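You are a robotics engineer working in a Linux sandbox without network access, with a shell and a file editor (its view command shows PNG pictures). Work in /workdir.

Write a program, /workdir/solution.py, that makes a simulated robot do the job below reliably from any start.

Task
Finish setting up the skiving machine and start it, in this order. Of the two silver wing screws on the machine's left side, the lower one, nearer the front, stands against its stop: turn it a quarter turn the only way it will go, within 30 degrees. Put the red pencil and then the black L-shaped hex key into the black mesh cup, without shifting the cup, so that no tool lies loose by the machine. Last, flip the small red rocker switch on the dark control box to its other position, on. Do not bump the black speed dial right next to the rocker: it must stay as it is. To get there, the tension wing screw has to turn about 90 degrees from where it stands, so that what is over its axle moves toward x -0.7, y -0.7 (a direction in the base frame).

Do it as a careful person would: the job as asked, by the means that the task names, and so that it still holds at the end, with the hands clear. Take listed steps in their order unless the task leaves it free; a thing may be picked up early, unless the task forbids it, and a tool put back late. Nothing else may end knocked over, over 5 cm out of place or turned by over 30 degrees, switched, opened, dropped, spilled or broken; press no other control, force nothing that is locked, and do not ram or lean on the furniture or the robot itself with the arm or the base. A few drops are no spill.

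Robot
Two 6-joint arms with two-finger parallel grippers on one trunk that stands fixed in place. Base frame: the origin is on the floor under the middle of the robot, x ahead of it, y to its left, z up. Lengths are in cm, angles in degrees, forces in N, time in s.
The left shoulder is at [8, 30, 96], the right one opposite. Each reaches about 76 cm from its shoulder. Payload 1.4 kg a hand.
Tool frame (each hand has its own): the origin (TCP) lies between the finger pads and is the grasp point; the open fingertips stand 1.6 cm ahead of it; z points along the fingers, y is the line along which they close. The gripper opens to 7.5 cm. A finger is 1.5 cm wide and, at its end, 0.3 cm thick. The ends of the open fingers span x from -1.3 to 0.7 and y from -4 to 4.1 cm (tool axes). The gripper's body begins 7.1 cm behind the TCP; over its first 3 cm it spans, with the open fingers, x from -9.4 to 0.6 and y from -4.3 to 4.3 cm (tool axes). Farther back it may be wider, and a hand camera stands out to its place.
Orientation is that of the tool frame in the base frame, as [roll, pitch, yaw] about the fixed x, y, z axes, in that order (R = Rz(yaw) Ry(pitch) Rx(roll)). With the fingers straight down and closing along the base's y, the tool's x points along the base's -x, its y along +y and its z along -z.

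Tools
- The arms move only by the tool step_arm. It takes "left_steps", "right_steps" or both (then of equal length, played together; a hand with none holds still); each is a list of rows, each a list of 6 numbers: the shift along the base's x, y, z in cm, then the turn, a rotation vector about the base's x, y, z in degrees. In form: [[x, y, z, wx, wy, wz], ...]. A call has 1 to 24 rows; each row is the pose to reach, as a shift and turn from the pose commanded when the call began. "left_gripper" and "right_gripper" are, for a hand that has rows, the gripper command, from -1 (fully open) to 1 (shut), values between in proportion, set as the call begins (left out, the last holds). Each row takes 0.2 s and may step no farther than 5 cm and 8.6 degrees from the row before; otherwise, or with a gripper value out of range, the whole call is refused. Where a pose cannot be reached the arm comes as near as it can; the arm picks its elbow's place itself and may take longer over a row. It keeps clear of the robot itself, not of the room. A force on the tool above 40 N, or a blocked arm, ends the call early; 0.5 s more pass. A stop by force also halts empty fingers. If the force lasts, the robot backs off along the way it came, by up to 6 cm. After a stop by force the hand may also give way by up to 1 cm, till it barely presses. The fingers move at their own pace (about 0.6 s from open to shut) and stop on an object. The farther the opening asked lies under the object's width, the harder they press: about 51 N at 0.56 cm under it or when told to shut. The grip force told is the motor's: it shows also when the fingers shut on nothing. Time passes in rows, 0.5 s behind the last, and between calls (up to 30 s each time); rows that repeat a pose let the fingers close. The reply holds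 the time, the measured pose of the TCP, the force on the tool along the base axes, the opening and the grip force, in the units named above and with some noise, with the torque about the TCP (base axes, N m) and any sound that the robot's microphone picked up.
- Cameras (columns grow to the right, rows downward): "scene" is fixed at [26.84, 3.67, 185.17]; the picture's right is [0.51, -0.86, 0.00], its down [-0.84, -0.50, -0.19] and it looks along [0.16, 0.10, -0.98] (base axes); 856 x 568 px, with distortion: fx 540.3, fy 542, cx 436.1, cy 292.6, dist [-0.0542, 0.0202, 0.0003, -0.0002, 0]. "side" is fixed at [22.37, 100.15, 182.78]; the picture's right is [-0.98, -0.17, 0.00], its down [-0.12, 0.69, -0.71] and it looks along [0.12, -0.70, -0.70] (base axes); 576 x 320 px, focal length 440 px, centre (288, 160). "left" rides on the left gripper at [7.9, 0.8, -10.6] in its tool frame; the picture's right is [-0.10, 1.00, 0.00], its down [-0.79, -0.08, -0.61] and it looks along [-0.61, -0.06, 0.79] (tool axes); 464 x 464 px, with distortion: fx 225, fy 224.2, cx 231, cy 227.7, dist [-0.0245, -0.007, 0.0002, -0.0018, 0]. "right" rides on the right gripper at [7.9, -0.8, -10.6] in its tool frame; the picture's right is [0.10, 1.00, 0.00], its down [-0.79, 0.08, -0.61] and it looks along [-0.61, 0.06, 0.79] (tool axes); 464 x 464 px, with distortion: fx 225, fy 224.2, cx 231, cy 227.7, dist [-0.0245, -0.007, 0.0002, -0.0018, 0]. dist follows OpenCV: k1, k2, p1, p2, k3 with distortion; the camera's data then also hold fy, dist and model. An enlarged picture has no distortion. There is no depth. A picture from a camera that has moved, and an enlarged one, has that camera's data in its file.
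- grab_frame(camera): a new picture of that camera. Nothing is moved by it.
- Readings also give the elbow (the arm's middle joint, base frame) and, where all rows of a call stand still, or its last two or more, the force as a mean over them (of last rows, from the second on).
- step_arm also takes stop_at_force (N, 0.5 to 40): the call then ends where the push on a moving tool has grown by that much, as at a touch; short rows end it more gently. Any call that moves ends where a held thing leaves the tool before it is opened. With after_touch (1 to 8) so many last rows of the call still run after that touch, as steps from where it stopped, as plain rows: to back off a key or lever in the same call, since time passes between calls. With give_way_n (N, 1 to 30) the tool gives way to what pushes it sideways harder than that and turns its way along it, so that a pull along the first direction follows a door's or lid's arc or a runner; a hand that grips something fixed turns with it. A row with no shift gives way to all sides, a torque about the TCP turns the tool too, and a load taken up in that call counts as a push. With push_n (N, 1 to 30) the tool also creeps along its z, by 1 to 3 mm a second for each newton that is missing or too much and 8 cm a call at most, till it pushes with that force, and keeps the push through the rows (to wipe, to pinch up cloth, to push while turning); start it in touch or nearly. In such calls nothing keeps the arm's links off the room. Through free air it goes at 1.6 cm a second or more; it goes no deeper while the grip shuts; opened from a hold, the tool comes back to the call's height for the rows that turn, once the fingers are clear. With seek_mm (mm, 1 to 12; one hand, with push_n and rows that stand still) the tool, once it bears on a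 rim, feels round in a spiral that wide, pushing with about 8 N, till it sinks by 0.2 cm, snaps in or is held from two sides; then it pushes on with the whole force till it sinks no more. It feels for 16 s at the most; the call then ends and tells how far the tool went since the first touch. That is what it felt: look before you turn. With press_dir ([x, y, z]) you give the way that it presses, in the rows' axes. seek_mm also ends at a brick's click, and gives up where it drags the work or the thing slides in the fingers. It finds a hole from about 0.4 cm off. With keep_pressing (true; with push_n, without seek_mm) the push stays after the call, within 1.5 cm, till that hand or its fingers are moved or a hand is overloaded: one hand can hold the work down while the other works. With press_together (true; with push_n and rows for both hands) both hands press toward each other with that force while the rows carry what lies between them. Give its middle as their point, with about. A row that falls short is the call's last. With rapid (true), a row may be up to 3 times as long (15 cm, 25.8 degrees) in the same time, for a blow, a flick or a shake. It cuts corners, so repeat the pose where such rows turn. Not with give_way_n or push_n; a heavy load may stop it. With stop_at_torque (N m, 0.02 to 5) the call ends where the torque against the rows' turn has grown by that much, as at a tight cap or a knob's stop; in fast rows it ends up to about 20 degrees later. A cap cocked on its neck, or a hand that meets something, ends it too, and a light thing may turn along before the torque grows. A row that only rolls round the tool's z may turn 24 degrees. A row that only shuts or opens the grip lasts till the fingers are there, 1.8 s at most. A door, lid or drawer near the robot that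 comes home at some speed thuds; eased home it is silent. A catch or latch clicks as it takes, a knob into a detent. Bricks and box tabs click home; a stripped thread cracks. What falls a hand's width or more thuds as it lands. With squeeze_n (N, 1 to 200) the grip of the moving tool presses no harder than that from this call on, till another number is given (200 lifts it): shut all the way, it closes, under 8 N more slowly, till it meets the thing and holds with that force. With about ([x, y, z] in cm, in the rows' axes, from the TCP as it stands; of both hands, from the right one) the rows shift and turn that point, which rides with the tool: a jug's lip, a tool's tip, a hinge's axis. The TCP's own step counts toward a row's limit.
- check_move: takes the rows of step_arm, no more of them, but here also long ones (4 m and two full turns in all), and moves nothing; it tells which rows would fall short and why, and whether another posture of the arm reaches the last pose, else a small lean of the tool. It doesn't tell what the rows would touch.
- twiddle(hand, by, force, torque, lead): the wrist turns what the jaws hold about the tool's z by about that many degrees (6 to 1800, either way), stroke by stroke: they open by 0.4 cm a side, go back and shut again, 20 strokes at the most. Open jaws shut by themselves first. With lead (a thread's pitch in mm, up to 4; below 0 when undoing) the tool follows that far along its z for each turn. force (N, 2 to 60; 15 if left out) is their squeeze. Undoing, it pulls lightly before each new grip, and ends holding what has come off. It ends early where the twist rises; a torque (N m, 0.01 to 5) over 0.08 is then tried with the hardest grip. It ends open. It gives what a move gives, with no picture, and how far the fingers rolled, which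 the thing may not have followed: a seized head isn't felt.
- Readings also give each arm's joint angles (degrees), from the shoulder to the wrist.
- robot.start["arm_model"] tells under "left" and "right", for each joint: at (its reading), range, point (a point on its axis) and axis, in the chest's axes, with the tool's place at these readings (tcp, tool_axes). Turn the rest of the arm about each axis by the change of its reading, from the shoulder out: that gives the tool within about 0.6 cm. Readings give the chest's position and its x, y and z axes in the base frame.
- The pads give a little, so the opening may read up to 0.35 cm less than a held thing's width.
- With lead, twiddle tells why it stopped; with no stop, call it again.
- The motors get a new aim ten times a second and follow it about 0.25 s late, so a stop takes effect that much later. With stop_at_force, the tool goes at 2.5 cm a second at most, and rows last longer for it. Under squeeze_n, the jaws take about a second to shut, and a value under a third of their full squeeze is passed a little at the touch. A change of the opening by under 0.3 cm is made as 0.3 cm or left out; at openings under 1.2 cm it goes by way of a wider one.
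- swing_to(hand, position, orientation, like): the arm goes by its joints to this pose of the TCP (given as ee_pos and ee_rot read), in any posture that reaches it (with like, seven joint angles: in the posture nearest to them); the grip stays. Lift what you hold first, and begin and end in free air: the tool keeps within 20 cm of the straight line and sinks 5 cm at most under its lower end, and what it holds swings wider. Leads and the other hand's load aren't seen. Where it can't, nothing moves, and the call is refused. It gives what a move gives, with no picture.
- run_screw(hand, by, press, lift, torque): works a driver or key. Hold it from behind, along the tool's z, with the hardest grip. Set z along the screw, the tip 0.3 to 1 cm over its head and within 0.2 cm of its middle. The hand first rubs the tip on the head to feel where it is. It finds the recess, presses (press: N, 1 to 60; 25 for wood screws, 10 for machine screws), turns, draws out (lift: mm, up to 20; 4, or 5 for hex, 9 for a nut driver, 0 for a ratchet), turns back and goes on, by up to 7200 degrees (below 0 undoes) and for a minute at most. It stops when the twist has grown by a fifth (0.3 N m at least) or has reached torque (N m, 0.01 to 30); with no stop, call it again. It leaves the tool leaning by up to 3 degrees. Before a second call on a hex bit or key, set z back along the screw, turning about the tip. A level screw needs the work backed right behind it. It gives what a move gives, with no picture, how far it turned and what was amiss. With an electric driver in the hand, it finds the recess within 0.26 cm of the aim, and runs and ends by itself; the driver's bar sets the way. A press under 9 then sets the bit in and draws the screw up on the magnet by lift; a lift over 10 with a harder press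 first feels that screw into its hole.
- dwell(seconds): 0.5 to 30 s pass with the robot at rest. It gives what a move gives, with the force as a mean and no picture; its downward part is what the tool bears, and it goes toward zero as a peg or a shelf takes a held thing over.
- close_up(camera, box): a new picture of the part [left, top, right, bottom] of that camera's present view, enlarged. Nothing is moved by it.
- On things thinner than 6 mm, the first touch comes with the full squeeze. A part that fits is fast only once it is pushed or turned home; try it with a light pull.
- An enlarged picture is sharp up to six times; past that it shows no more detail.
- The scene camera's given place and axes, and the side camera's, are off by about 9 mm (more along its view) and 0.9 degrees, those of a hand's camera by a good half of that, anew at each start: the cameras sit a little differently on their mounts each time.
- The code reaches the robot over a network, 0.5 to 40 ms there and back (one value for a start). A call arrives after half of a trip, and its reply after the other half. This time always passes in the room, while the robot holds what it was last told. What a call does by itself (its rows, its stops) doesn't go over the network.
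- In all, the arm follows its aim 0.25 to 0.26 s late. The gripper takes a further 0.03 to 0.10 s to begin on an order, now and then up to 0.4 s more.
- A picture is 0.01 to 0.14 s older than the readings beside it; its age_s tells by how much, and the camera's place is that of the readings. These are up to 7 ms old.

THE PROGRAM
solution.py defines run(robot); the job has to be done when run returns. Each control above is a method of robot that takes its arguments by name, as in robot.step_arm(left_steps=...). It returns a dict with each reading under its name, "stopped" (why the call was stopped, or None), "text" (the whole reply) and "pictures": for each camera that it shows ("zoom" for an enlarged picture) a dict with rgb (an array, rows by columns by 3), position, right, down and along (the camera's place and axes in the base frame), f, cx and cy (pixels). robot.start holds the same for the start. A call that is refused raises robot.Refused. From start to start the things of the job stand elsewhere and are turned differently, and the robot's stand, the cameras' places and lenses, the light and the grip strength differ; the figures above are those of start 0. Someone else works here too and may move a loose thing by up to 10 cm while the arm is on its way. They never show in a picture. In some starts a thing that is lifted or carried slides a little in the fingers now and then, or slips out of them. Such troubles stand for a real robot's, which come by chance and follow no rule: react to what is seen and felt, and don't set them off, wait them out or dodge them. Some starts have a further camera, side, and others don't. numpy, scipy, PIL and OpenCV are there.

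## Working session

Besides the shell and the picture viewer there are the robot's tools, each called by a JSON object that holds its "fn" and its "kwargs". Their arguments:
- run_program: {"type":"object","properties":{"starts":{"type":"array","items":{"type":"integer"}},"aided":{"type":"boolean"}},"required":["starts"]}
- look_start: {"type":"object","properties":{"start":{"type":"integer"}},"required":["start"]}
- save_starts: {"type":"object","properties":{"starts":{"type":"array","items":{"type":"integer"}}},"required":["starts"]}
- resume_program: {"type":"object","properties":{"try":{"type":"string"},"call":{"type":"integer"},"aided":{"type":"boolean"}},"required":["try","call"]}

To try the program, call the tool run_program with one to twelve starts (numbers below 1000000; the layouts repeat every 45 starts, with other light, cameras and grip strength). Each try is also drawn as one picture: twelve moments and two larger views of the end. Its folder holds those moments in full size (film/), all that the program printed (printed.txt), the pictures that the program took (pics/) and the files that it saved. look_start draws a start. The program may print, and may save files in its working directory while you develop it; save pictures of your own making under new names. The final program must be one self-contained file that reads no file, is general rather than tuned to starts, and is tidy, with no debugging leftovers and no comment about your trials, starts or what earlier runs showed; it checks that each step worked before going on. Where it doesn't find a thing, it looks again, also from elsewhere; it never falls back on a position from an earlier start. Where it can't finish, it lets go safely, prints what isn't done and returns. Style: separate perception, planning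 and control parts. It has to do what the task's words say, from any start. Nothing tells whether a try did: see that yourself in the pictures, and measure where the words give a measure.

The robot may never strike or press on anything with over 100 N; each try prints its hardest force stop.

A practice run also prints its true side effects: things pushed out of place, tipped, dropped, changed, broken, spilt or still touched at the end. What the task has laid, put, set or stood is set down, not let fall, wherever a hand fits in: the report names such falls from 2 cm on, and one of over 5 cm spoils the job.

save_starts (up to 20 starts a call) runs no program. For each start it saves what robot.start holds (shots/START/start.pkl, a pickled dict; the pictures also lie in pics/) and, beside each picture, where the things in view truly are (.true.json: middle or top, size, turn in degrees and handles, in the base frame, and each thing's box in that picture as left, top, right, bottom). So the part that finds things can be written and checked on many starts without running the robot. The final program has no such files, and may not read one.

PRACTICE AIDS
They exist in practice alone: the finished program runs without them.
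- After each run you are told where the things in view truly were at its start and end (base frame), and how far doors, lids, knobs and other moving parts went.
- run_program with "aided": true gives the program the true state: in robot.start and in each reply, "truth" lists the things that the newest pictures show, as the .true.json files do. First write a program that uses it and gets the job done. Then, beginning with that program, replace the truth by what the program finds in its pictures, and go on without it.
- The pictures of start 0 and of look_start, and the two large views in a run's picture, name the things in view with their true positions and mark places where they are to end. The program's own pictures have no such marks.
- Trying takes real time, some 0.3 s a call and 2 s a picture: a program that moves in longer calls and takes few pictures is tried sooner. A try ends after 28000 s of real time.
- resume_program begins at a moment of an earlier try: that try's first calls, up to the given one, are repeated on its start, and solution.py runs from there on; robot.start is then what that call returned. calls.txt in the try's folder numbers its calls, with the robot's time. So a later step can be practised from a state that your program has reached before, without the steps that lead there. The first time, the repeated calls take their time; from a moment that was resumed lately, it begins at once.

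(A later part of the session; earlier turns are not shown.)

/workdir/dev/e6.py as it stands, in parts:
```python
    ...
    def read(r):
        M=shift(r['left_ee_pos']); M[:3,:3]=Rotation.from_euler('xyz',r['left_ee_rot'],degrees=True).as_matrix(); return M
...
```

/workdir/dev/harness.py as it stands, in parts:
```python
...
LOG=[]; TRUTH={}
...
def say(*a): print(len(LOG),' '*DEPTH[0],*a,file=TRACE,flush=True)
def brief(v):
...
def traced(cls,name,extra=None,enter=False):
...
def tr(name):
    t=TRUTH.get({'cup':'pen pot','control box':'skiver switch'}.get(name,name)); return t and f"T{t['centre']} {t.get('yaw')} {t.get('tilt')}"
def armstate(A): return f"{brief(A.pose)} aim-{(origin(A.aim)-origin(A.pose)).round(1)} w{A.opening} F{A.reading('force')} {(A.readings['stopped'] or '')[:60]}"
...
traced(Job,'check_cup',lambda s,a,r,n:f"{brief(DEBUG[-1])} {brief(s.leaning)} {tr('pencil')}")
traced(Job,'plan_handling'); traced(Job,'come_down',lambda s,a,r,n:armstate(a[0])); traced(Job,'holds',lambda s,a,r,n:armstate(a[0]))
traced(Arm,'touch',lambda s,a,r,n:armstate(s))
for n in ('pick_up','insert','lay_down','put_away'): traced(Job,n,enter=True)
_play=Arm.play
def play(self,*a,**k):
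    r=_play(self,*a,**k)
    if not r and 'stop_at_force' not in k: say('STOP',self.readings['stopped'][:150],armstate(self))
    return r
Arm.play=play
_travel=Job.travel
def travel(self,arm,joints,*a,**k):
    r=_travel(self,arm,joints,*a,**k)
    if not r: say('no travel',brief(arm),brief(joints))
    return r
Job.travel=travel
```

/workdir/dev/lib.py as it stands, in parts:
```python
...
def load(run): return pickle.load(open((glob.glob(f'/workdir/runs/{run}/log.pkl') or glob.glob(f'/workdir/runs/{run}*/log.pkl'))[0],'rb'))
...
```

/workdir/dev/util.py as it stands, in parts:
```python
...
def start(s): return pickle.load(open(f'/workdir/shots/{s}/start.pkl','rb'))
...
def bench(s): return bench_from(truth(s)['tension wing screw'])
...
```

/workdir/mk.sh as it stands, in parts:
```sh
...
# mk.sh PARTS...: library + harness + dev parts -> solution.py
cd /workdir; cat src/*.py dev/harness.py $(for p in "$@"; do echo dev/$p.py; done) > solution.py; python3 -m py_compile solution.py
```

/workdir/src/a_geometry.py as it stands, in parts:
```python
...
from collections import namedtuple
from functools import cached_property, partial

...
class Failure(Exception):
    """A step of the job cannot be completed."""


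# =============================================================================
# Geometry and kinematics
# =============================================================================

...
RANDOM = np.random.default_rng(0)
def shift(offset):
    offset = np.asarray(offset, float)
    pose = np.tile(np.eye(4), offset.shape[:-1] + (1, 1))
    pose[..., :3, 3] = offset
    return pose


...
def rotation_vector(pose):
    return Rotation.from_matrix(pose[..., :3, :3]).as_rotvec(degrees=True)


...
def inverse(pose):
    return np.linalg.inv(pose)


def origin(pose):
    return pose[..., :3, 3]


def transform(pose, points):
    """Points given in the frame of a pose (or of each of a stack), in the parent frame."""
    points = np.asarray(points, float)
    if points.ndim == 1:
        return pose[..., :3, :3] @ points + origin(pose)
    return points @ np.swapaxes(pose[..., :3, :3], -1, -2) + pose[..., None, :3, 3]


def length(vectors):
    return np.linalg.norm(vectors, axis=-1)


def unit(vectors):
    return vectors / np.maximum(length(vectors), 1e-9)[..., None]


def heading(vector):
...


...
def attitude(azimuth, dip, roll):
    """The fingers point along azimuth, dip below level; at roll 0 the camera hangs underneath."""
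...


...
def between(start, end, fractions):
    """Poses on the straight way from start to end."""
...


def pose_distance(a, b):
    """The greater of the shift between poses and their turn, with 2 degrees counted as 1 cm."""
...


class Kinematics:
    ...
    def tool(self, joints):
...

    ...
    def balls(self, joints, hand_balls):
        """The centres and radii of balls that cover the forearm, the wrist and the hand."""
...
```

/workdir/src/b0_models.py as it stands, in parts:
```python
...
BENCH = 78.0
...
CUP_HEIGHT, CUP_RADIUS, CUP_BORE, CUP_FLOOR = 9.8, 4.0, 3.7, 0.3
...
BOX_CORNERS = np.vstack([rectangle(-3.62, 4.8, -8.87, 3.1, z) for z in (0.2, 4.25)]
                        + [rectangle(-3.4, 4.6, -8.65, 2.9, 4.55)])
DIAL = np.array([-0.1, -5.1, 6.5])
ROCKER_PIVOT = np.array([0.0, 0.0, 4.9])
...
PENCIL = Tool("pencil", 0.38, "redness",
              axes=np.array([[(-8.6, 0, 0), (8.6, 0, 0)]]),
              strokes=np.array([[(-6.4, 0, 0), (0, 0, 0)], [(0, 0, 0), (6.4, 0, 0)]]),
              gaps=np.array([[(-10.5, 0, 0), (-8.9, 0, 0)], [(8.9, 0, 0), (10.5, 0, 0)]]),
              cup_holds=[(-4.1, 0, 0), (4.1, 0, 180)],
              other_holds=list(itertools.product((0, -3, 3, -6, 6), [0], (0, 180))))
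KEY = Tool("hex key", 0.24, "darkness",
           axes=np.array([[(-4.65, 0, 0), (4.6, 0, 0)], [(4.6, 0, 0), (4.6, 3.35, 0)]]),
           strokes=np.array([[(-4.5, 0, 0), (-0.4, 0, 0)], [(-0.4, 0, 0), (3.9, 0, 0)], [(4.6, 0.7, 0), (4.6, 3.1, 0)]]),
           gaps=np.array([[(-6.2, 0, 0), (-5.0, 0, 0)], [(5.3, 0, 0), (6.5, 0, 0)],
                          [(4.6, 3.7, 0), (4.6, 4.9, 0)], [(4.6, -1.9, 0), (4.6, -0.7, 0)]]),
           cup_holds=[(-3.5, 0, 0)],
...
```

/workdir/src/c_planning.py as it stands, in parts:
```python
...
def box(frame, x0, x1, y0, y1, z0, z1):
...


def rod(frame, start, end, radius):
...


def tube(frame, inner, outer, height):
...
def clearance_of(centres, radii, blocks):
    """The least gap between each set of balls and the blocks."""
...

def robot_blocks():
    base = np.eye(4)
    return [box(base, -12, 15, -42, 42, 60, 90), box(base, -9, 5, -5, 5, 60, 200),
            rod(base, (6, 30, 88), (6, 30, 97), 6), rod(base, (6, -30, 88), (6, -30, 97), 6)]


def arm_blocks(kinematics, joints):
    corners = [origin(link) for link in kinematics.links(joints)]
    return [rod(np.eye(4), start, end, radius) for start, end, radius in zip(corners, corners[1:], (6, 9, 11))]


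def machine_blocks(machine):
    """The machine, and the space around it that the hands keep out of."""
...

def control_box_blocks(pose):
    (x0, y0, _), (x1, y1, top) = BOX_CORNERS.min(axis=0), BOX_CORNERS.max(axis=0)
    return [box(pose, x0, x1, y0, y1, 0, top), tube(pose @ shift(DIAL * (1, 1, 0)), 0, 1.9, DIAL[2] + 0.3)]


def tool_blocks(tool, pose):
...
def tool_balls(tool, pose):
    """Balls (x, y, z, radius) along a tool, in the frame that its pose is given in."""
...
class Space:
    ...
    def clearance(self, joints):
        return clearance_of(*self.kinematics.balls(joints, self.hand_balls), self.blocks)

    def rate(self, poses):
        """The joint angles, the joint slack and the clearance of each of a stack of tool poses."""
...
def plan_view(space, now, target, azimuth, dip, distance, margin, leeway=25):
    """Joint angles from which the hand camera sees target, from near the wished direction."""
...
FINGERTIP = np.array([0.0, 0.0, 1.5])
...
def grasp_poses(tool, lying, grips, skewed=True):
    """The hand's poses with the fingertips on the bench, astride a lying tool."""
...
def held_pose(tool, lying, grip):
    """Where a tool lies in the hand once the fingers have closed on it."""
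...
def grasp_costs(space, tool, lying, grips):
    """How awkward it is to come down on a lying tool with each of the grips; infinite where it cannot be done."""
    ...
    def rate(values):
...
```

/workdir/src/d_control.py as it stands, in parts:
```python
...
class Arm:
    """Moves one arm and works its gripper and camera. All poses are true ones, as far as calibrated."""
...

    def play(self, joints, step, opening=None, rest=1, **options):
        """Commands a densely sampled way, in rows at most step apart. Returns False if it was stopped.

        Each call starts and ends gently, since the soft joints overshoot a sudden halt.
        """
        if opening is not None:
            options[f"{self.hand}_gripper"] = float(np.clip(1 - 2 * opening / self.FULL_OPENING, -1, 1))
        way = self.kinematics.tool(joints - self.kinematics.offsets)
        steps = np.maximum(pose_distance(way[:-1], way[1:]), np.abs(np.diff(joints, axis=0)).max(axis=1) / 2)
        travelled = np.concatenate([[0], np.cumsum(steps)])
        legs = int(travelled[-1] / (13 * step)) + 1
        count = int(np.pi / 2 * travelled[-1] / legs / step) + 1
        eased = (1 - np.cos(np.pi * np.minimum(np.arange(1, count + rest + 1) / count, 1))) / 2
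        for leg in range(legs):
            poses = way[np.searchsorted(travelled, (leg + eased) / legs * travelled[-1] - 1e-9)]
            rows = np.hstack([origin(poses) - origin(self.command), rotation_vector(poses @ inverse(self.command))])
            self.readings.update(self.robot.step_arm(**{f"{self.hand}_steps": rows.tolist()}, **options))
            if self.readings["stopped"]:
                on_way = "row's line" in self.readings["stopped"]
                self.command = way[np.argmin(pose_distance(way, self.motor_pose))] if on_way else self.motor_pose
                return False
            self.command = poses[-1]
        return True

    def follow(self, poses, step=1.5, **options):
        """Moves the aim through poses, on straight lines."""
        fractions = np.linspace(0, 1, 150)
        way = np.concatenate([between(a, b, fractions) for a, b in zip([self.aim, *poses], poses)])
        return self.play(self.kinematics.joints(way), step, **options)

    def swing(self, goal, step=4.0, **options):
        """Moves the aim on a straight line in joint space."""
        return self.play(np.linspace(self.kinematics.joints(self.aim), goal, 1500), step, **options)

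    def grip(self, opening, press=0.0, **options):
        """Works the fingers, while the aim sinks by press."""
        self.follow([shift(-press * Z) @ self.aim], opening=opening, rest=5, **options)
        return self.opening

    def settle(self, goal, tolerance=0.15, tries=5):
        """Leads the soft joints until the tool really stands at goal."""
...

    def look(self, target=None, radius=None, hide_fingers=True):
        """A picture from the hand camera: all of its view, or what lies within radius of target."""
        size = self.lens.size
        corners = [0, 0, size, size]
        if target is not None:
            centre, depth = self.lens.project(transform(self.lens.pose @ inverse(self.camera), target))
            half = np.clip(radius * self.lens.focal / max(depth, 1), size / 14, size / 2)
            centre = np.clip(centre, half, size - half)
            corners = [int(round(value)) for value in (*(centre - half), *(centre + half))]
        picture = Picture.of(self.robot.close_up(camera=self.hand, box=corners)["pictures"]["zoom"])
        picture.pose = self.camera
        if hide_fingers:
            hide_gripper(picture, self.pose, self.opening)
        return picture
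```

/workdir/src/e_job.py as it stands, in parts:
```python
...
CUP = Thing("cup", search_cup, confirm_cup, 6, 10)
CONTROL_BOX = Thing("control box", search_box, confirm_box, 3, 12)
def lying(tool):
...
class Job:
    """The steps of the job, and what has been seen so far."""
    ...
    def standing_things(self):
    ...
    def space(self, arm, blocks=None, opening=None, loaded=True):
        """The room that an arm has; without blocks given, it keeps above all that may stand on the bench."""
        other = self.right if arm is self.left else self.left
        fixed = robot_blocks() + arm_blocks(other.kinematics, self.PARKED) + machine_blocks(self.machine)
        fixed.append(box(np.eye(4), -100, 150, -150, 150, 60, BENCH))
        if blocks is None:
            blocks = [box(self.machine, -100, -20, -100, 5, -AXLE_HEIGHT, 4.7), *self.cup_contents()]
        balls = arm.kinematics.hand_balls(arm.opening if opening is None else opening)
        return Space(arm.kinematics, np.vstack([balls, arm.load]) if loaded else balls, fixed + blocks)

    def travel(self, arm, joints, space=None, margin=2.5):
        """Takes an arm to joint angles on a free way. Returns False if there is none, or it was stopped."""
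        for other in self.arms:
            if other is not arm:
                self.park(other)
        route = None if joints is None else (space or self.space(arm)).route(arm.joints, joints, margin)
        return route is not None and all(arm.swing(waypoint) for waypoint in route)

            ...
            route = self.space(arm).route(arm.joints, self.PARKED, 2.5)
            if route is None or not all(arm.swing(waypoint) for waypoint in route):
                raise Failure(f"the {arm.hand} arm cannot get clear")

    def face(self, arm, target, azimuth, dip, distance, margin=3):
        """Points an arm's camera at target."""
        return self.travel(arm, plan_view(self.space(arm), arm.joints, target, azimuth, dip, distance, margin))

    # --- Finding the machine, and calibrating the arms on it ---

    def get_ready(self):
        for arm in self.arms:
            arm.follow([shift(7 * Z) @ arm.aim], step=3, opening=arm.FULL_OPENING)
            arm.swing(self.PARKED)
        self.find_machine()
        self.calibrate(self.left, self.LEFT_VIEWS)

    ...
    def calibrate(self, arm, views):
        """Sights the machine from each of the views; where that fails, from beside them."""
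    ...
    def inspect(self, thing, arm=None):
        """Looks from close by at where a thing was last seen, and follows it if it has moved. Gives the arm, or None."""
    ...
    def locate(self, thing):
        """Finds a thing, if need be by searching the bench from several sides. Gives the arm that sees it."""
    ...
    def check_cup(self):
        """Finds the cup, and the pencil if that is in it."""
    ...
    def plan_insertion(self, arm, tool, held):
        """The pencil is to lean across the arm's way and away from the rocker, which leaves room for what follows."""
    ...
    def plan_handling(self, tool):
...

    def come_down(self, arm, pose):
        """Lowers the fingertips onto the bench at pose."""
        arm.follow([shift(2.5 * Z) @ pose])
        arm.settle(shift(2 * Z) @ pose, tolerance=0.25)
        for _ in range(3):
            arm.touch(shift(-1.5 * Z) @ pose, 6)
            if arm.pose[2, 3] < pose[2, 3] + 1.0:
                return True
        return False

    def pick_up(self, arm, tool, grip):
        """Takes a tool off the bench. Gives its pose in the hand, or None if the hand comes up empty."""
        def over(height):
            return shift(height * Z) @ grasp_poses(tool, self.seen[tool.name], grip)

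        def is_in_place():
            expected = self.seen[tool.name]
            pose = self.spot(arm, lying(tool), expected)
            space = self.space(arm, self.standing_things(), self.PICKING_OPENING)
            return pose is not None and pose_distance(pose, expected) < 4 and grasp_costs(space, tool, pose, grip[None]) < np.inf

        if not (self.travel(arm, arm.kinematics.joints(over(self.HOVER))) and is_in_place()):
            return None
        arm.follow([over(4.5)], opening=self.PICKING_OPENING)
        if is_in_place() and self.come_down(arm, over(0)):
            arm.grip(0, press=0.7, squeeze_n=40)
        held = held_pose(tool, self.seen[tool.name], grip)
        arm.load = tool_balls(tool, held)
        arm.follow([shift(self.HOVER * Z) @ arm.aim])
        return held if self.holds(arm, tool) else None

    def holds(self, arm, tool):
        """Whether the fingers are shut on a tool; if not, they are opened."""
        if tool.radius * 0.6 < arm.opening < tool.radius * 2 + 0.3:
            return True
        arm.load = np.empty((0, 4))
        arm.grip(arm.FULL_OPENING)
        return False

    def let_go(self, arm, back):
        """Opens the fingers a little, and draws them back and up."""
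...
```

```bash
cd /workdir; python3 - <<'E'
s=open('src/a_geometry.py').read()
s=s.replace('''    """A step of the job cannot be completed."""
''','''    """A step of the job cannot be completed."""


class Setback(Failure):
    """An attempt has gone wrong, and another may be made."""
''')
open('src/a_geometry.py','w').write(s)

s=open('src/b0_models.py').read()
s=s.replace("cup_holds=[(-4.1, 0, 0), (4.1, 0, 180)]","cup_holds=[(-3.0, 0, 0), (3.0, 0, 180)]")
open('src/b0_models.py','w').write(s)

s=open('src/c_planning.py').read()
s=s.replace('''def robot_blocks():
    base = np.eye(4)
    return [box(base, -12, 15, -42, 42, 60, 90), box(base, -9, 5, -5, 5, 60, 200),
            rod(base, (6, 30, 88), (6, 30, 97), 6), rod(base, (6, -30, 88), (6, -30, 97), 6)]
''','''BASE = np.eye(4)
CROSSBAR = box(BASE, -12, 16.5, -48, 48, 60, 85.5)
SURROUNDINGS = [box(BASE, -100, 150, -150, 150, 60, BENCH), CROSSBAR, box(BASE, -9, 5, -5, 5, 60, 200),
                rod(BASE, (6, 30, 85), (6, 30, 97), 6), rod(BASE, (6, -30, 85), (6, -30, 97), 6)]
''').replace("rod(np.eye(4), start, end, radius)","rod(BASE, start, end, radius)")
s=s.replace('''        return clearance_of(*self.kinematics.balls(joints, self.hand_balls), self.blocks)
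''','''        """The robot keeps off its crossbar by what the motors read, so that is allowed for as well."""
        true, as_read = (self.kinematics.balls(each, self.hand_balls) for each in (joints, joints - self.kinematics.offsets))
        return np.minimum(clearance_of(*true, self.blocks), clearance_of(*as_read, [CROSSBAR]))
''')
s+='''

Press = namedtuple("Press", "pose cost")
TIP_CORNERS = np.array([(x, y, z) for x, z in ((0.55, 1.6), (-0.7, 1.35)) for y in (-0.25, 0.25)])


def plan_press(space, point):
    """The pose in which the shut fingers' lowest corner rests on a point, having come straight down; or None."""
    outward = heading(point - space.kinematics.base)
    azimuth, dip, roll = RANDOM.uniform((outward - 80, 15, -180), (outward + 80, 90, 180), (6000, 3)).T
    poses = attitude(azimuth, dip, roll)
    corners = transform(poses, TIP_CORNERS)
    weights = np.exp(-corners[..., 2:] / 0.05 + corners[..., 2:].min(axis=1, keepdims=True) / 0.05)
    poses[:, :3, 3] = point - (corners * weights).sum(axis=1) / weights.sum(axis=1)
    _, slack, clearance = space.rate(np.array([shift(height * Z) @ poses for height in (0, 3, 7)]))
    pressed_slack = space.kinematics.slack(space.kinematics.joints(shift(-4 * Z) @ poses))
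    slack = np.minimum(slack.min(axis=0), pressed_slack)
    costs = (np.maximum(1 - slack / 15, 0) ** 2 * 3 + np.maximum(1.0 - clearance[0], 0) * 3
             + np.maximum(3.5 - clearance[1:].min(axis=0), 0) ** 2 / 4 + ((75 - dip) / 45) ** 2)
    costs[(slack < 1.5) | (clearance.min(axis=0) < 0.3)] = np.inf
    best = np.argmin(costs)
    return Press(poses[best], costs[best]) if np.isfinite(costs[best]) else None
'''
s=s.replace('''def control_box_blocks(pose):
    (x0, y0, _), (x1, y1, top) = BOX_CORNERS.min(axis=0), BOX_CORNERS.max(axis=0)
    return [box(pose, x0, x1, y0, y1, 0, top), tube(pose @ shift(DIAL * (1, 1, 0)), 0, 1.9, DIAL[2] + 0.3)]
''','''def control_box_blocks(pose):
    """The box, and its dial with room to spare."""
    (x0, y0, _), (x1, y1, top) = BOX_CORNERS.min(axis=0), BOX_CORNERS.max(axis=0)
    return [box(pose, x0, x1, y0, y1, 0, top), tube(pose @ shift(DIAL * (1, 1, 0)), 0, 3.0, DIAL[2] + 1.5)]
''')
open('src/c_planning.py','w').write(s)

s=open('src/d_control.py').read()
a=s.index('    def play('); b=s.index('    def look(')
s=s[:a]+'''    def play(self, joints, step, opening=None, rest=1, **options):
        """Commands a densely sampled way, in rows at most step apart. Raises a Setback if that is cut short.

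        Each call starts and ends gently, since the soft joints overshoot a sudden halt.
        """
        if opening is not None:
            options[f"{self.hand}_gripper"] = float(np.clip(1 - 2 * opening / self.FULL_OPENING, -1, 1))
        way = self.kinematics.tool(joints - self.kinematics.offsets)
        steps = np.maximum(pose_distance(way[:-1], way[1:]), np.abs(np.diff(joints, axis=0)).max(axis=1) / 2)
        travelled = np.concatenate([[0], np.cumsum(steps)])
        legs = int(travelled[-1] / (12 * step)) + 1
        count = int(np.pi / 2 * travelled[-1] / legs / step) + 1
        eased = (1 - np.cos(np.pi * np.minimum(np.arange(1, count + rest + 1) / count, 1))) / 2
        for leg in range(legs):
            poses = way[np.searchsorted(travelled, (leg + eased) / legs * travelled[-1] - 1e-9)]
            rows = np.hstack([origin(poses) - origin(self.command), rotation_vector(poses @ inverse(self.command))])
            reply = self.robot.step_arm(**{f"{self.hand}_steps": rows.tolist()}, **options)
            self.readings.update(reply)
            self.command = poses[-1]
            stop = reply["stopped"] or next((line for line in reply["text"].splitlines() if "out of reach" in line), None)
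            if stop:
                on_way = "row's line" in stop or "out of reach" in stop
                self.command = way[np.argmin(pose_distance(way, self.motor_pose))] if on_way else self.motor_pose
                raise Setback(stop)

    def follow(self, poses, step=1.5, **options):
        """Moves the aim through poses, on straight lines."""
        fractions = np.linspace(0, 1, 150)
        way = np.concatenate([between(a, b, fractions) for a, b in zip([self.aim, *poses], poses)])
        self.play(self.kinematics.joints(way), step, **options)

    def swing(self, goal, step=4.0, **options):
        """Moves the aim on a straight line in joint space."""
        self.play(np.linspace(self.kinematics.joints(self.aim), goal, 1500), step, **options)

    def move_by(self, offset, **options):
        self.follow([shift(offset) @ self.aim], **options)

    def grip(self, opening, press=0.0, **options):
        """Works the fingers, while the aim sinks by press."""
        self.move_by(-press * Z, opening=opening, rest=5, **options)

    def settle(self, goal, tolerance=0.25, tries=4, level=False):
        """Leads the soft joints until the tool really stands at goal; if level, at whatever height it is."""
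        for _ in range(tries):
            wanted = shift(level * (self.pose[2, 3] - goal[2, 3]) * Z) @ goal
            error = length(origin(self.pose) - origin(wanted))
            if error < tolerance:
                break
            if error > 5:
                raise Setback(f"the {self.hand} hand is held up")
            self.swing(self.kinematics.joints(self.aim) + self.kinematics.joints(wanted) - self.joints, step=1.0)

    def feel(self, offset, force):
        """Moves slowly by offset, or until the push on the tool has grown by force. Returns whether it has."""
        try:
            self.move_by(offset, step=0.7, stop_at_force=force)
        except Setback as stop:
            if "force on the tool changed" in str(stop):
                return True
            raise
        return False

'''+s[b:]
open('src/d_control.py','w').write(s)

s=open('src/e_job.py').read()
s=s.replace('''        fixed = robot_blocks() + arm_blocks(other.kinematics, self.PARKED) + machine_blocks(self.machine)
        fixed.append(box(np.eye(4), -100, 150, -150, 150, 60, BENCH))
''','''        fixed = SURROUNDINGS + arm_blocks(other.kinematics, self.PARKED) + machine_blocks(self.machine)
''')
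a=s.index('    def travel('); b=s.index('    # --- Finding the machine')
s=s[:a]+'''    def travel(self, arm, joints):
        """Takes an arm to joint angles on a free way, with the other arm parked."""
        for each, goal in [(other, self.PARKED) for other in self.arms if other is not arm] + [(arm, joints)]:
            if each is arm or np.abs(each.joints - goal).max() > 10:
                route = self.space(each).route(each.joints, goal, 2.5)
                if route is None:
                    raise Setback(f"the {each.hand} arm has no free way")
                for waypoint in route:
                    each.swing(waypoint)

    def face(self, arm, target, azimuth, dip, distance, margin=3):
        """Points an arm's camera at target. Returns whether that could be done."""
        joints = plan_view(self.space(arm), arm.joints, target, azimuth, dip, distance, margin)
        if joints is not None:
            with suppress(Setback):
                self.travel(arm, joints)
                return True
        return False

'''+s[b:]
s=s.replace("arm.follow([shift(7 * Z) @ arm.aim], step=3,","arm.move_by(7 * Z, step=3,")
a=s.index('    def come_down(')
s=s[:a]+'''    def come_down(self, arm, pose):
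        """Lowers the fingertips onto the bench at pose."""
        arm.follow([shift(2.5 * Z) @ pose])
        arm.settle(pose, level=True)
        for _ in range(3):
            arm.feel((pose[2, 3] - 2.0 - arm.pose[2, 3]) * Z, 6)
            if arm.pose[2, 3] < pose[2, 3] + 1.2:
                return
        raise Setback("the fingers do not get down to the bench")

    def rise(self, arm, height):
        """Lifts a hand straight up until the fingertips, and what they hold, are at a height over the bench."""
        lowest = transform(arm.pose, np.vstack([FINGERTIP, arm.load[:, :3]]))[:, 2].min()
        poses = shift(np.outer(np.linspace(0, max(BENCH + height - lowest, 0), 20), Z)) @ arm.aim
        reachable = np.cumprod(arm.kinematics.slack(arm.kinematics.joints(poses)) > 1).sum()
        if reachable > 1:
            arm.follow([poses[reachable - 1]])

    def pick_up(self, arm, tool, grip):
        """Takes a tool off the bench, looking at it twice on the way down."""
        def over(height):
            return shift(height * Z) @ grasp_poses(tool, self.seen[tool.name], grip)

        def look_again():
            expected = self.seen[tool.name]
            pose = self.spot(arm, lying(tool), expected)
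            space = self.space(arm, self.standing_things(), self.PICKING_OPENING)
            if pose is None or pose_distance(pose, expected) > 4 or grasp_costs(space, tool, pose, grip[None]) == np.inf:
                raise Setback(f"the {tool.name} is not where it was")

        self.travel(arm, arm.kinematics.joints(over(self.HOVER)))
        look_again()
        arm.follow([over(4.5)], opening=self.PICKING_OPENING)
        look_again()
        self.come_down(arm, over(0))
        arm.grip(0, press=0.7, squeeze_n=40)
        self.held = held_pose(tool, self.seen[tool.name], grip)
        arm.load = tool_balls(tool, self.held)
        self.check_hold(arm, tool)
        self.rise(arm, self.HOVER)
        self.check_hold(arm, tool)

    def check_hold(self, arm, tool):
        if not 0.6 * tool.radius < arm.opening < 2 * tool.radius + 0.3:
            raise Setback(f"the {tool.name} is not between the fingers")

    def let_go(self, arm, back):
        """Opens the fingers a little, and draws them back and up."""
        arm.grip(self.RELEASE_OPENING)
        arm.load = np.empty((0, 4))
        arm.move_by(back * unit(Z - arm.pose[:3, 2]))
        self.rise(arm, 16)
        arm.grip(arm.FULL_OPENING)

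    def lay_down(self, arm, tool, place):
        pose = place @ inverse(self.held)
        self.travel(arm, arm.kinematics.joints(shift(self.HOVER * Z) @ pose))
        self.check_hold(arm, tool)
        self.come_down(arm, pose)
        self.seen[tool.name] = place
        self.let_go(arm, 0)

    def insert(self, arm, tool):
        """Lowers a held tool into the cup and lets it go there."""
        if not self.inspect(CUP, arm):
            raise Setback("the cup is not where it was")
        self.check_hold(arm, tool)
        insertion = self.plan_insertion(arm, tool, self.held)
        if insertion is None:
            raise Setback(f"the {arm.hand} hand has no way into the cup")
        cup, goal = self.cup, insertion.pose
        hover = shift(insertion.rise * Z) @ goal
        self.travel(arm, arm.kinematics.joints(hover))
        arm.settle(hover, level=True)
        self.check_hold(arm, tool)
        arm.move_by((goal[2, 3] + 4.5 - arm.pose[2, 3]) * Z, step=1)
        self.spot(arm, CUP, cup)
        arm.settle(goal, level=True)
        arm.move_by(origin(goal) - origin(arm.pose), step=1)
        arm.settle(goal, tolerance=0.35, tries=2)
        self.check_hold(arm, tool)
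        self.let_go(arm, 4)

    def recover(self, arm, tool):
        """Gets a hand clear after a setback; what it still holds is laid back on the bench."""
        with suppress(Setback):
            self.rise(arm, 12)
        if len(arm.load) and arm.opening > 0.6 * tool.radius:
            self.lay_down(arm, tool, self.seen[tool.name])
        arm.load = np.empty((0, 4))
        arm.grip(arm.FULL_OPENING)

    def put_away(self, tool):
        for _ in range(7):
            self.locate(lying(tool))
            self.check_cup()
            arm, grip, place, cost = self.plan_handling(tool)
            if cost == np.inf:
                raise Failure(f"neither hand can take the {tool.name} to the cup")
            try:
                self.pick_up(arm, tool, grip)
                if place is None:
                    return self.insert(arm, tool)
                self.lay_down(arm, tool, place)
            except Setback as setback:
                say("setback", setback)
                self.recover(arm, tool)
        raise Failure(f"the {tool.name} does not get into the cup")

    # --- The rocker ---

    PRESS_POINT = np.array([1.25, 0.0, 5.7])

    def plan_press(self, arm):
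        cup = tube(self.cup, 0, CUP_RADIUS + 1.5, CUP_HEIGHT + 1.5)
        return plan_press(self.space(arm, [cup, *self.standing_things()], 0), transform(self.seen[CONTROL_BOX.name], self.PRESS_POINT))

    def press_rocker(self, force):
        presses = {arm: self.plan_press(arm) for arm in self.arms}
        arm = min(presses, key=lambda arm: presses[arm].cost if presses[arm] else np.inf)
        if presses[arm] is None:
            raise Failure("neither hand can get at the rocker")
        self.inspect(CONTROL_BOX, arm)
        press = self.plan_press(arm)
        say("press", arm.hand, brief(press), np.degrees(np.arcsin(-press.pose[2, 2])).round())
        relative = inverse(self.seen[CONTROL_BOX.name]) @ press.pose
        arm.grip(0, squeeze_n=20)
        self.travel(arm, arm.kinematics.joints(shift(7 * Z) @ press.pose))
        for height in (3.5, 1.5):
            self.spot(arm, CONTROL_BOX, self.seen[CONTROL_BOX.name])
            goal = self.seen[CONTROL_BOX.name] @ relative
            arm.follow([shift(height * Z) @ goal], step=1)
            arm.settle(goal, tolerance=0.2, level=True)
        say(brief(goal), armstate(arm))
        for _ in range(8):
            arm.move_by(-0.8 * Z, step=0.4)
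            self.spot(arm, CONTROL_BOX, self.seen[CONTROL_BOX.name])
            say(armstate(arm), TRUTH["skiver switch"]["now"], [k for k in arm.readings["text"].splitlines() if not k.startswith(("left_", "right_", "t:", "chest"))])
            if TRUTH["skiver switch"]["now"] < 0:
                break
        arm.follow([shift(7 * Z) @ goal])
        arm.grip(arm.FULL_OPENING)
        return arm
'''
open('src/e_job.py','w').write(s)
s=open('src/a_geometry.py').read()
s=s.replace("from functools","from contextlib import suppress\nfrom functools")
open('src/a_geometry.py','w').write(s)

s=open('dev/harness.py').read()
a=s.index("traced(Job,'plan_handling')")
s=s[:a]+'''traced(Job,'plan_handling'); traced(Job,'come_down',lambda s,a,r,n:armstate(a[0]))
for n in ('pick_up','insert','lay_down','put_away','recover'): traced(Job,n,enter=True)
_play=Arm.play
def play(self,*a,**k):
    try: return _play(self,*a,**k)
    except Setback as x:
        if 'changed by as much' not in str(x): say('STOP',x,armstate(self))
        raise
Arm.play=play
_face=Job.face
def face(self,arm,target,*a,**k):
    r=_face(self,arm,target,*a,**k)
    if not r: say('no face',brief(arm),brief(target))
    return r
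Job.face=face
_pi=Job.plan_insertion
def pi(self,arm,tool,held):
    r=_pi(self,arm,tool,held)
    if len(arm.load) and r: say('insertion',brief(r),'dip',np.degrees(np.arcsin(-r.pose[2,2])).round(),'gap',round(11.8-r.rise,1))
    return r
Job.plan_insertion=pi
'''
open('dev/harness.py','w').write(s)
E
cat > dev/f1.py <<'E'
def main(robot):
    global RANDOM; RANDOM=np.random.default_rng(int(robot.start['pictures']['scene']['rgb'].sum()))
    J=Job(robot); J.get_ready(); J.calibrate(J.right,J.RIGHT_VIEWS); LOG.append(dict(kind='M',M=J.machine,tag='M'))
    def shot(tag,arm,*a): robot.tag=f'{tag}{len(LOG)}'; arm.look(*a); robot.tag=''
    _holds=Job.check_hold
    def holds(self,arm,tool):
        shot('hold',arm); LOG[-1]['held']=self.held; LOG[-1]['name']=tool.name; say('hold',tr(tool.name),armstate(arm)); return _holds(self,arm,tool)
    Job.check_hold=holds
    _spot=Job.spot
    def spot(self,arm,thing,expected=None):
        if len(arm.load): robot.tag=f'in{len(LOG)}'
        if thing is CONTROL_BOX and arm.opening<1: robot.tag=f'box{len(LOG)}'
        r=_spot(self,arm,thing,expected); robot.tag=''; return r
    Job.spot=spot
    _cc=Job.check_cup
    def cc(self): _cc(self); LOG[-1]['tag']=f'cup{len(LOG)}'; LOG[-1]['cup']=self.cup
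    Job.check_cup=cc
    try:
        J.locate(CONTROL_BOX); J.locate(CUP)
        J.put_away(PENCIL); J.put_away(KEY); J.check_cup()
        arm=J.press_rocker(8)
        B=J.seen[CONTROL_BOX.name]; P=transform(B,ROCKER_PIVOT)
        for az,dip in ((0,62),(60,40),(-60,40)):
            if J.face(arm,P,heading(P-arm.kinematics.base)+az,dip,24): shot('on',arm,P,12); shot('onz',arm,P,4)
    except Failure as f: print(f)
E
./mk.sh f1
```

```text
(no output)
```

{"fn": "run_program", "kwargs": {"starts": [6,0,19,22], "aided": true}}

```text
start 6: the program ran to its end; ended at 349 s after 197 calls; force stops 0; side effects: none; picture: runs/018_start6/film.png
truly, at the start (base frame, cm): tension wing screw middle [75.9, 14.5, 83.3], turned to -180.0 degrees (shut -180.0, open 180.0); pencil middle [34.1, 13.8, 78.4], turned 8.0 degrees; pen pot middle [41.9, -7.5, 82.9], turned -8.0 degrees; hex key middle [26.3, -7.3, 78.2], turned 3.0 degrees; skiver switch middle [53.2, -32.3, 83.1], turned to 9.0 degrees (shut 9.0, open -9.0); speed dial middle [53.0, -37.4, 83.4], turned to -45.0 degrees (shut -45.0, open 45.0); brown leather middle [46.4, 27.8, 78.4], turned to -0.0 degrees (shut 0.0, open 80.0); tan leather pocket middle [49.5, 28.0, 78.4], turned -86.0 degrees; brown leather middle [52.5, 28.2, 78.4], turned to -0.0 degrees (shut 0.0, open 80.0); chestnut leather offcut middle [50.2, -20.0, 78.1], turned -140.0 degrees; chestnut trial strip middle [51.0, 17.5, 78.1], turned -94.0 degrees; brown leather middle [56.5, 28.9, 78.4], turned to -0.0 degrees (shut 0.0, open 80.0); chestnut leather pocket middle [59.5, 28.5, 78.4], turned -97.0 degrees; brown leather middle [62.5, 28.1, 78.4], turned to -0.0 degrees (shut 0.0, open 80.0); tan leather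 offcut middle [48.7, 8.0, 78.1], turned -60.0 degrees; roller tilt knob middle [60.9, 12.3, 82.9], turned to 0.0 degrees (shut -180.0, open 180.0)
truly, at the end (base frame, cm): tension wing screw middle [75.9, 14.5, 83.3], turned to -180.0 degrees (shut -180.0, open 180.0); pencil middle [40.6, -6.0, 85.6], turned 160.0 degrees; pen pot middle [41.8, -7.5, 82.9], turned -8.0 degrees; hex key middle [40.2, -7.4, 83.2], turned 19.0 degrees; skiver switch middle [53.2, -32.3, 83.1], turned to -9.0 degrees (shut 9.0, open -9.0); speed dial middle [53.0, -37.4, 83.4], turned to -45.0 degrees (shut -45.0, open 45.0); chestnut leather offcut middle [50.2, -20.0, 78.1], turned -140.0 degrees; hand wheel middle [70.0, -27.0, 84.6], turned to 4320.4 degrees (shut 0.0, open 360.0); spindle feed knob middle [60.8, -10.5, 80.8], turned to 0.0 degrees (shut -180.0, open 180.0); wide knurled knob middle [61.2, -4.8, 81.3], turned to 0.0 degrees (shut -180.0, open 180.0); burnishing wheel middle [63.0, -50.8, 87.5], turned to 0.0 degrees (shut 0.0, open 360.0); bare spindle middle [70.0, -2.0, 84.6], turned to 4320.4 degrees (shut 0.0, open 360.0); skiving machine cord middle [77.5, -41.9, 78.6]; presser foot middle [71.1, 2.7, 95.3], slid to 0.06 (shut 0.0, open 0.8); small knurled knob middle [62.0, 5.4, 83.9], turned to 0.0 degrees (shut -180.0, open 180.0); emery roller middle [69.8, 3.5, 88.7], turned to 1080.1 degrees (shut 0.0, open 360.0)
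truly, parts that move: tension wing screw turns from -180 (shut) to 180 (open) degrees: -180 at the start, -180 to -180 on the way, -180 at the end; skiver switch turns from 9 (shut) to -9 (open) degrees: 9 at the start, -9 to 9 on the way, -9 at the end; speed dial turns from -45 (shut) to 45 (open) degrees: -45 at the start, -45 to -45 on the way, -45 at the end; brown leather turns from 0 (shut) to 80 (open) degrees: -0 at the start, -0 to -0 on the way, -0 at the end; brown leather turns from 0 (shut) to 80 (open) degrees: -0 at the start, -0 to -0 on the way, -0 at the end; brown leather turns from 0 (shut) to 80 (open) degrees: -0 at the start, -0 to -0 on the way, -0 at the end; brown leather turns from 0 (shut) to 80 (open) degrees: -0 at the start, -0 to -0 on the way, -0 at the end; roller tilt knob turns from -180 (shut) to 180 (open) degrees: 0 at the start, 0 to 0 on the way, 0 at the end

start 0: the program ran to its end; ended at 356 s after 213 calls; force stops 0; side effects: none; picture: runs/018_start0/film.png
truly, at the start (base frame, cm): tension wing screw middle [57.5, 49.8, 83.3], turned to -180.0 degrees (shut -180.0, open 180.0); pencil middle [30.2, 19.0, 78.4], turned -52.0 degrees; pen pot middle [58.3, -9.8, 82.9], turned 157.0 degrees; hex key middle [38.7, 3.9, 78.2], turned 4.0 degrees; skiver switch middle [74.6, 0.6, 83.1], turned to 9.0 degrees (shut 9.0, open -9.0); speed dial middle [78.1, -3.1, 83.4], turned to -45.0 degrees (shut -45.0, open 45.0); chestnut trial strip middle [37.8, 34.3, 78.1], turned -49.0 degrees; tan leather offcut middle [42.9, 25.9, 78.1], turned -15.0 degrees; roller tilt knob middle [48.5, 37.6, 82.9], turned to 0.0 degrees (shut -180.0, open 180.0); brown leather middle [53.6, 35.3, 87.9],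 turned to 0.6 degrees (shut 0.0, open 80.0); small knurled knob middle [54.2, 33.5, 83.9], turned to 0.0 degrees (shut -180.0, open 180.0); tan leather pocket middle [55.6, 37.3, 89.2], turned -45.0 degrees; tan leather pocket middle [29.3, 40.7, 78.4], turned -41.0 degrees; brown leather middle [27.3, 38.3, 78.4], turned to -0.0 degrees (shut 0.0, open 80.0); brown leather middle [31.3, 42.9, 78.4], turned to -0.0 degrees (shut 0.0, open 80.0); brown leather middle [57.5, 39.2, 90.4], turned to -0.5 degrees (shut 0.0, open 80.0)
truly, at the end (base frame, cm): tension wing screw middle [57.5, 49.8, 83.3], turned to -180.0 degrees (shut -180.0, open 180.0); pencil middle [58.9, -11.4, 85.6], turned -99.0 degrees; pen pot middle [58.3, -9.7, 82.9], turned 157.0 degrees; hex key middle [58.3, -9.8, 82.1], turned 167.0 degrees; skiver switch middle [74.6, 0.6, 83.1], turned to 8.9 degrees (shut 9.0, open -9.0); speed dial middle [78.1, -3.1, 83.4], turned to -45.0 degrees (shut -45.0, open 45.0); spindle feed knob middle [64.5, 21.4, 80.8], turned to 0.0 degrees (shut -180.0, open 180.0); hand wheel middle [82.7, 16.3, 84.6], turned to 0.0 degrees (shut 0.0, open 360.0); wide knurled knob middle [60.8, 25.7, 81.3], turned to 0.0 degrees (shut -180.0, open 180.0); bare spindle middle [65.0, 34.0, 84.6], turned to 0.0 degrees (shut 0.0, open 360.0); presser foot middle [62.5, 38.1, 95.3], slid to 0.06 (shut 0.0, open 0.8); small knurled knob middle [54.2, 33.5, 83.9], turned to 0.0 degrees (shut -180.0, open 180.0); emery roller middle [61.0, 37.7, 88.7], turned to 0.0 degrees (shut 0.0, open 360.0); brown leather middle [53.6, 35.3, 87.9], turned to 0.6 degrees (shut 0.0, open 80.0); tan leather pocket middle [55.6, 37.3, 89.2], turned -45.0 degrees; foot lift lever middle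 [57.7, 37.5, 103.7], turned to -0.0 degrees (shut 0.0, open 60.0)
truly, parts that move: tension wing screw turns from -180 (shut) to 180 (open) degrees: -180 at the start, -180 to -180 on the way, -180 at the end; skiver switch turns from 9 (shut) to -9 (open) degrees: 9 at the start, 7.8 to 9 on the way, 8.9 at the end; speed dial turns from -45 (shut) to 45 (open) degrees: -45 at the start, -45 to -45 on the way, -45 at the end; roller tilt knob turns from -180 (shut) to 180 (open) degrees: 0 at the start, 0 to 0 on the way, 0 at the end; brown leather turns from 0 (shut) to 80 (open) degrees: 0.6 at the start, 0.6 to 0.6 on the way, 0.6 at the end; small knurled knob turns from -180 (shut) to 180 (open) degrees: 0 at the start, 0 to 0 on the way, 0 at the end; brown leather turns from 0 (shut) to 80 (open) degrees: -0 at the start, -0 to -0 on the way, -0 at the end; brown leather turns from 0 (shut) to 80 (open) degrees: -0 at the start, -0 to -0 on the way, -0 at the end

start 19: the program ran to its end; ended at 471 s after 245 calls; force stops 0; side effects: none; picture: runs/018_start19/film.png
truly, at the start (base frame, cm): tension wing screw middle [75.9, 9.5, 83.3], turned to -180.0 degrees (shut -180.0, open 180.0); pencil middle [29.1, 6.0, 78.4], turned 93.0 degrees; pen pot middle [30.6, -22.3, 82.9], turned -29.0 degrees; hex key middle [21.4, -10.8, 78.2], turned 40.0 degrees; skiver switch middle [53.2, -37.3, 83.1], turned to 9.0 degrees (shut 9.0, open -9.0); speed dial middle [53.0, -42.4, 83.4], turned to -45.0 degrees (shut -45.0, open 45.0); brown leather middle [46.4, 22.8, 78.4], turned to -0.0 degrees (shut 0.0, open 80.0); tan leather pocket middle [49.5, 23.0, 78.4], turned -86.0 degrees; chestnut leather offcut middle [51.4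, -25.0, 78.1], turned -140.0 degrees; brown leather middle [52.5, 23.2, 78.4], turned to -0.0 degrees (shut 0.0, open 80.0); brown leather middle [56.5, 23.9, 78.4], turned to -0.0 degrees (shut 0.0, open 80.0); chestnut leather pocket middle [59.5, 23.5, 78.4], turned -97.0 degrees; chestnut trial strip middle [51.0, 12.5, 78.1], turned -94.0 degrees; brown leather middle [62.5, 23.1, 78.4], turned to -0.0 degrees (shut 0.0, open 80.0); gridded work mat middle [59.5, 43.5, 78.1], turned -90.0 degrees; spindle feed knob middle [60.8, -15.5, 80.8], turned to 0.0 degrees (shut -180.0, open 180.0)
truly, at the end (base frame, cm): tension wing screw middle [75.9, 9.5, 83.3], turned to -180.0 degrees (shut -180.0, open 180.0); pencil middle [32.2, -20.8, 85.7], turned -95.0 degrees; pen pot middle [30.6, -22.2, 82.9], turned -29.0 degrees; hex key middle [30.2, -22.9, 82.6], turned 176.0 degrees; skiver switch middle [53.2, -37.3, 83.1], turned to 9.0 degrees (shut 9.0, open -9.0); speed dial middle [53.0, -42.4, 83.4], turned to -45.0 degrees (shut -45.0, open 45.0); bench brush middle [46.9, -62.3, 79.8], turned -90.0 degrees; chestnut leather offcut middle [51.4, -25.0, 78.1], turned -140.0 degrees; burnishing wheel middle [63.0, -55.8, 87.5], turned to 0.0 degrees (shut 0.0, open 360.0); burnisher switch middle [54.5, -65.0, 81.7], turned to 9.0 degrees (shut 9.0, open -9.0); hand wheel middle [70.0, -32.0, 84.6], turned to 0.0 degrees (shut 0.0, open 360.0)
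truly, parts that move: tension wing screw turns from -180 (shut) to 180 (open) degrees: -180 at the start, -180 to -180 on the way, -180 at the end; skiver switch turns from 9 (shut) to -9 (open) degrees: 9 at the start, 9 to 9 on the way, 9 at the end; speed dial turns from -45 (shut) to 45 (open) degrees: -45 at the start, -45 to -45 on the way, -45 at the end; brown leather turns from 0 (shut) to 80 (open) degrees: -0 at the start, -0 to -0 on the way, -0 at the end; brown leather turns from 0 (shut) to 80 (open) degrees: -0 at the start, -0 to -0 on the way, -0 at the end; brown leather turns from 0 (shut) to 80 (open) degrees: -0 at the start, -0 to -0 on the way, -0 at the end; brown leather turns from 0 (shut) to 80 (open) degrees: -0 at the start, -0 to -0 on the way, -0 at the end; spindle feed knob turns from -180 (shut) to 180 (open) degrees: 0 at the start, 0 to 0 on the way, 0 at the end
the hex key is nowhere to be seen

start 22: the program ran to its end; ended at 431 s after 229 calls; force stops 0; side effects: none; picture: runs/018_start22/film.png
truly, at the start (base frame, cm): tension wing screw middle [43.4, 71.0, 83.3], turned to -180.0 degrees (shut -180.0, open 180.0); pencil middle [22.9, 39.3, 78.4], turned -22.0 degrees; pen pot middle [50.4, 26.5, 82.9], turned 153.0 degrees; hex key middle [20.2, 23.4, 78.2], turned 50.0 degrees; skiver switch middle [60.4, 21.8, 83.1], turned to 9.0 degrees (shut 9.0, open -9.0); speed dial middle [63.9, 18.1, 83.4], turned to -45.0 degrees (shut -45.0, open 45.0); brown leather middle [17.2, 64.1, 78.4], turned to -0.0 degrees (shut 0.0, open 80.0); tan leather pocket middle [15.2, 61.9, 78.4], turned -41.0 degrees; brown leather middle [19.5, 67.4, 78.4], turned to -0.0 degrees (shut 0.0, open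 80.0); chestnut trial strip middle [23.7, 55.5, 78.1], turned -49.0 degrees; brown leather middle [13.2, 59.6, 78.4], turned to -0.0 degrees (shut 0.0, open 80.0); chestnut leather pocket middle [21.9, 69.3, 78.4], turned -52.0 degrees; brown leather middle [24.3, 71.1, 78.4], turned to -0.0 degrees (shut 0.0, open 80.0); roller tilt knob middle [34.4, 58.8, 82.9], turned to 0.0 degrees (shut -180.0, open 180.0); roller height knob middle [34.6, 59.0, 80.1], turned to 0.0 degrees (shut -180.0, open 180.0); brown leather middle [27.5, 73.5, 78.4], turned to 0.0 degrees (shut 0.0, open 80.0)
truly, at the end (base frame, cm): tension wing screw middle [43.4, 71.0, 83.3], turned to -180.0 degrees (shut -180.0, open 180.0); pencil middle [49.1, 25.5, 85.6], turned -152.0 degrees; pen pot middle [50.5, 26.5, 82.9], turned 153.0 degrees; hex key middle [51.6, 26.4, 82.9], turned 123.0 degrees; skiver switch middle [60.5, 21.9, 83.1], turned to -9.0 degrees (shut 9.0, open -9.0); speed dial middle [63.9, 18.1, 83.4], turned to -45.0 degrees (shut -45.0, open 45.0); chestnut leather offcut middle [56.5, 35.2, 78.1], turned -93.0 degrees; hand wheel middle [68.6, 37.5, 84.6], turned to 5340.4 degrees (shut 0.0, open 360.0); spindle feed knob middle [50.4, 42.6, 80.8], turned to 0.0 degrees (shut -180.0, open 180.0); wide knurled knob middle [46.6, 46.9, 81.3], turned to 0.0 degrees (shut -180.0, open 180.0); burnishing wheel middle [80.4, 15.7, 87.5], turned to 0.0 degrees (shut 0.0, open 360.0); skiving machine cord middle [84.5, 32.2, 78.6]; presser foot middle [48.3, 59.3, 95.3], slid to 0.06 (shut 0.0, open 0.8); emery roller middle [46.9, 58.9, 88.7], turned to 1335.1 degrees (shut 0.0, open 360.0); small knurled knob middle [40.0, 54.7, 83.9], turned to 0.0 degrees (shut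 -180.0, open 180.0); brown leather middle [39.5, 56.5, 87.9], turned to 0.6 degrees (shut 0.0, open 80.0)
truly, parts that move: tension wing screw turns from -180 (shut) to 180 (open) degrees: -180 at the start, -180 to -180 on the way, -180 at the end; skiver switch turns from 9 (shut) to -9 (open) degrees: 9 at the start, -9 to 9 on the way, -9 at the end; speed dial turns from -45 (shut) to 45 (open) degrees: -45 at the start, -45 to -45 on the way, -45 at the end; brown leather turns from 0 (shut) to 80 (open) degrees: -0 at the start, -0 to -0 on the way, -0 at the end; brown leather turns from 0 (shut) to 80 (open) degrees: -0 at the start, -0 to -0 on the way, -0 at the end; brown leather turns from 0 (shut) to 80 (open) degrees: -0 at the start, -0 to -0 on the way, -0 at the end; brown leather turns from 0 (shut) to 80 (open) degrees: -0 at the start, -0 to -0 on the way, -0 at the end; roller tilt knob turns from -180 (shut) to 180 (open) degrees: 0 at the start, 0 to 0 on the way, 0 at the end
```

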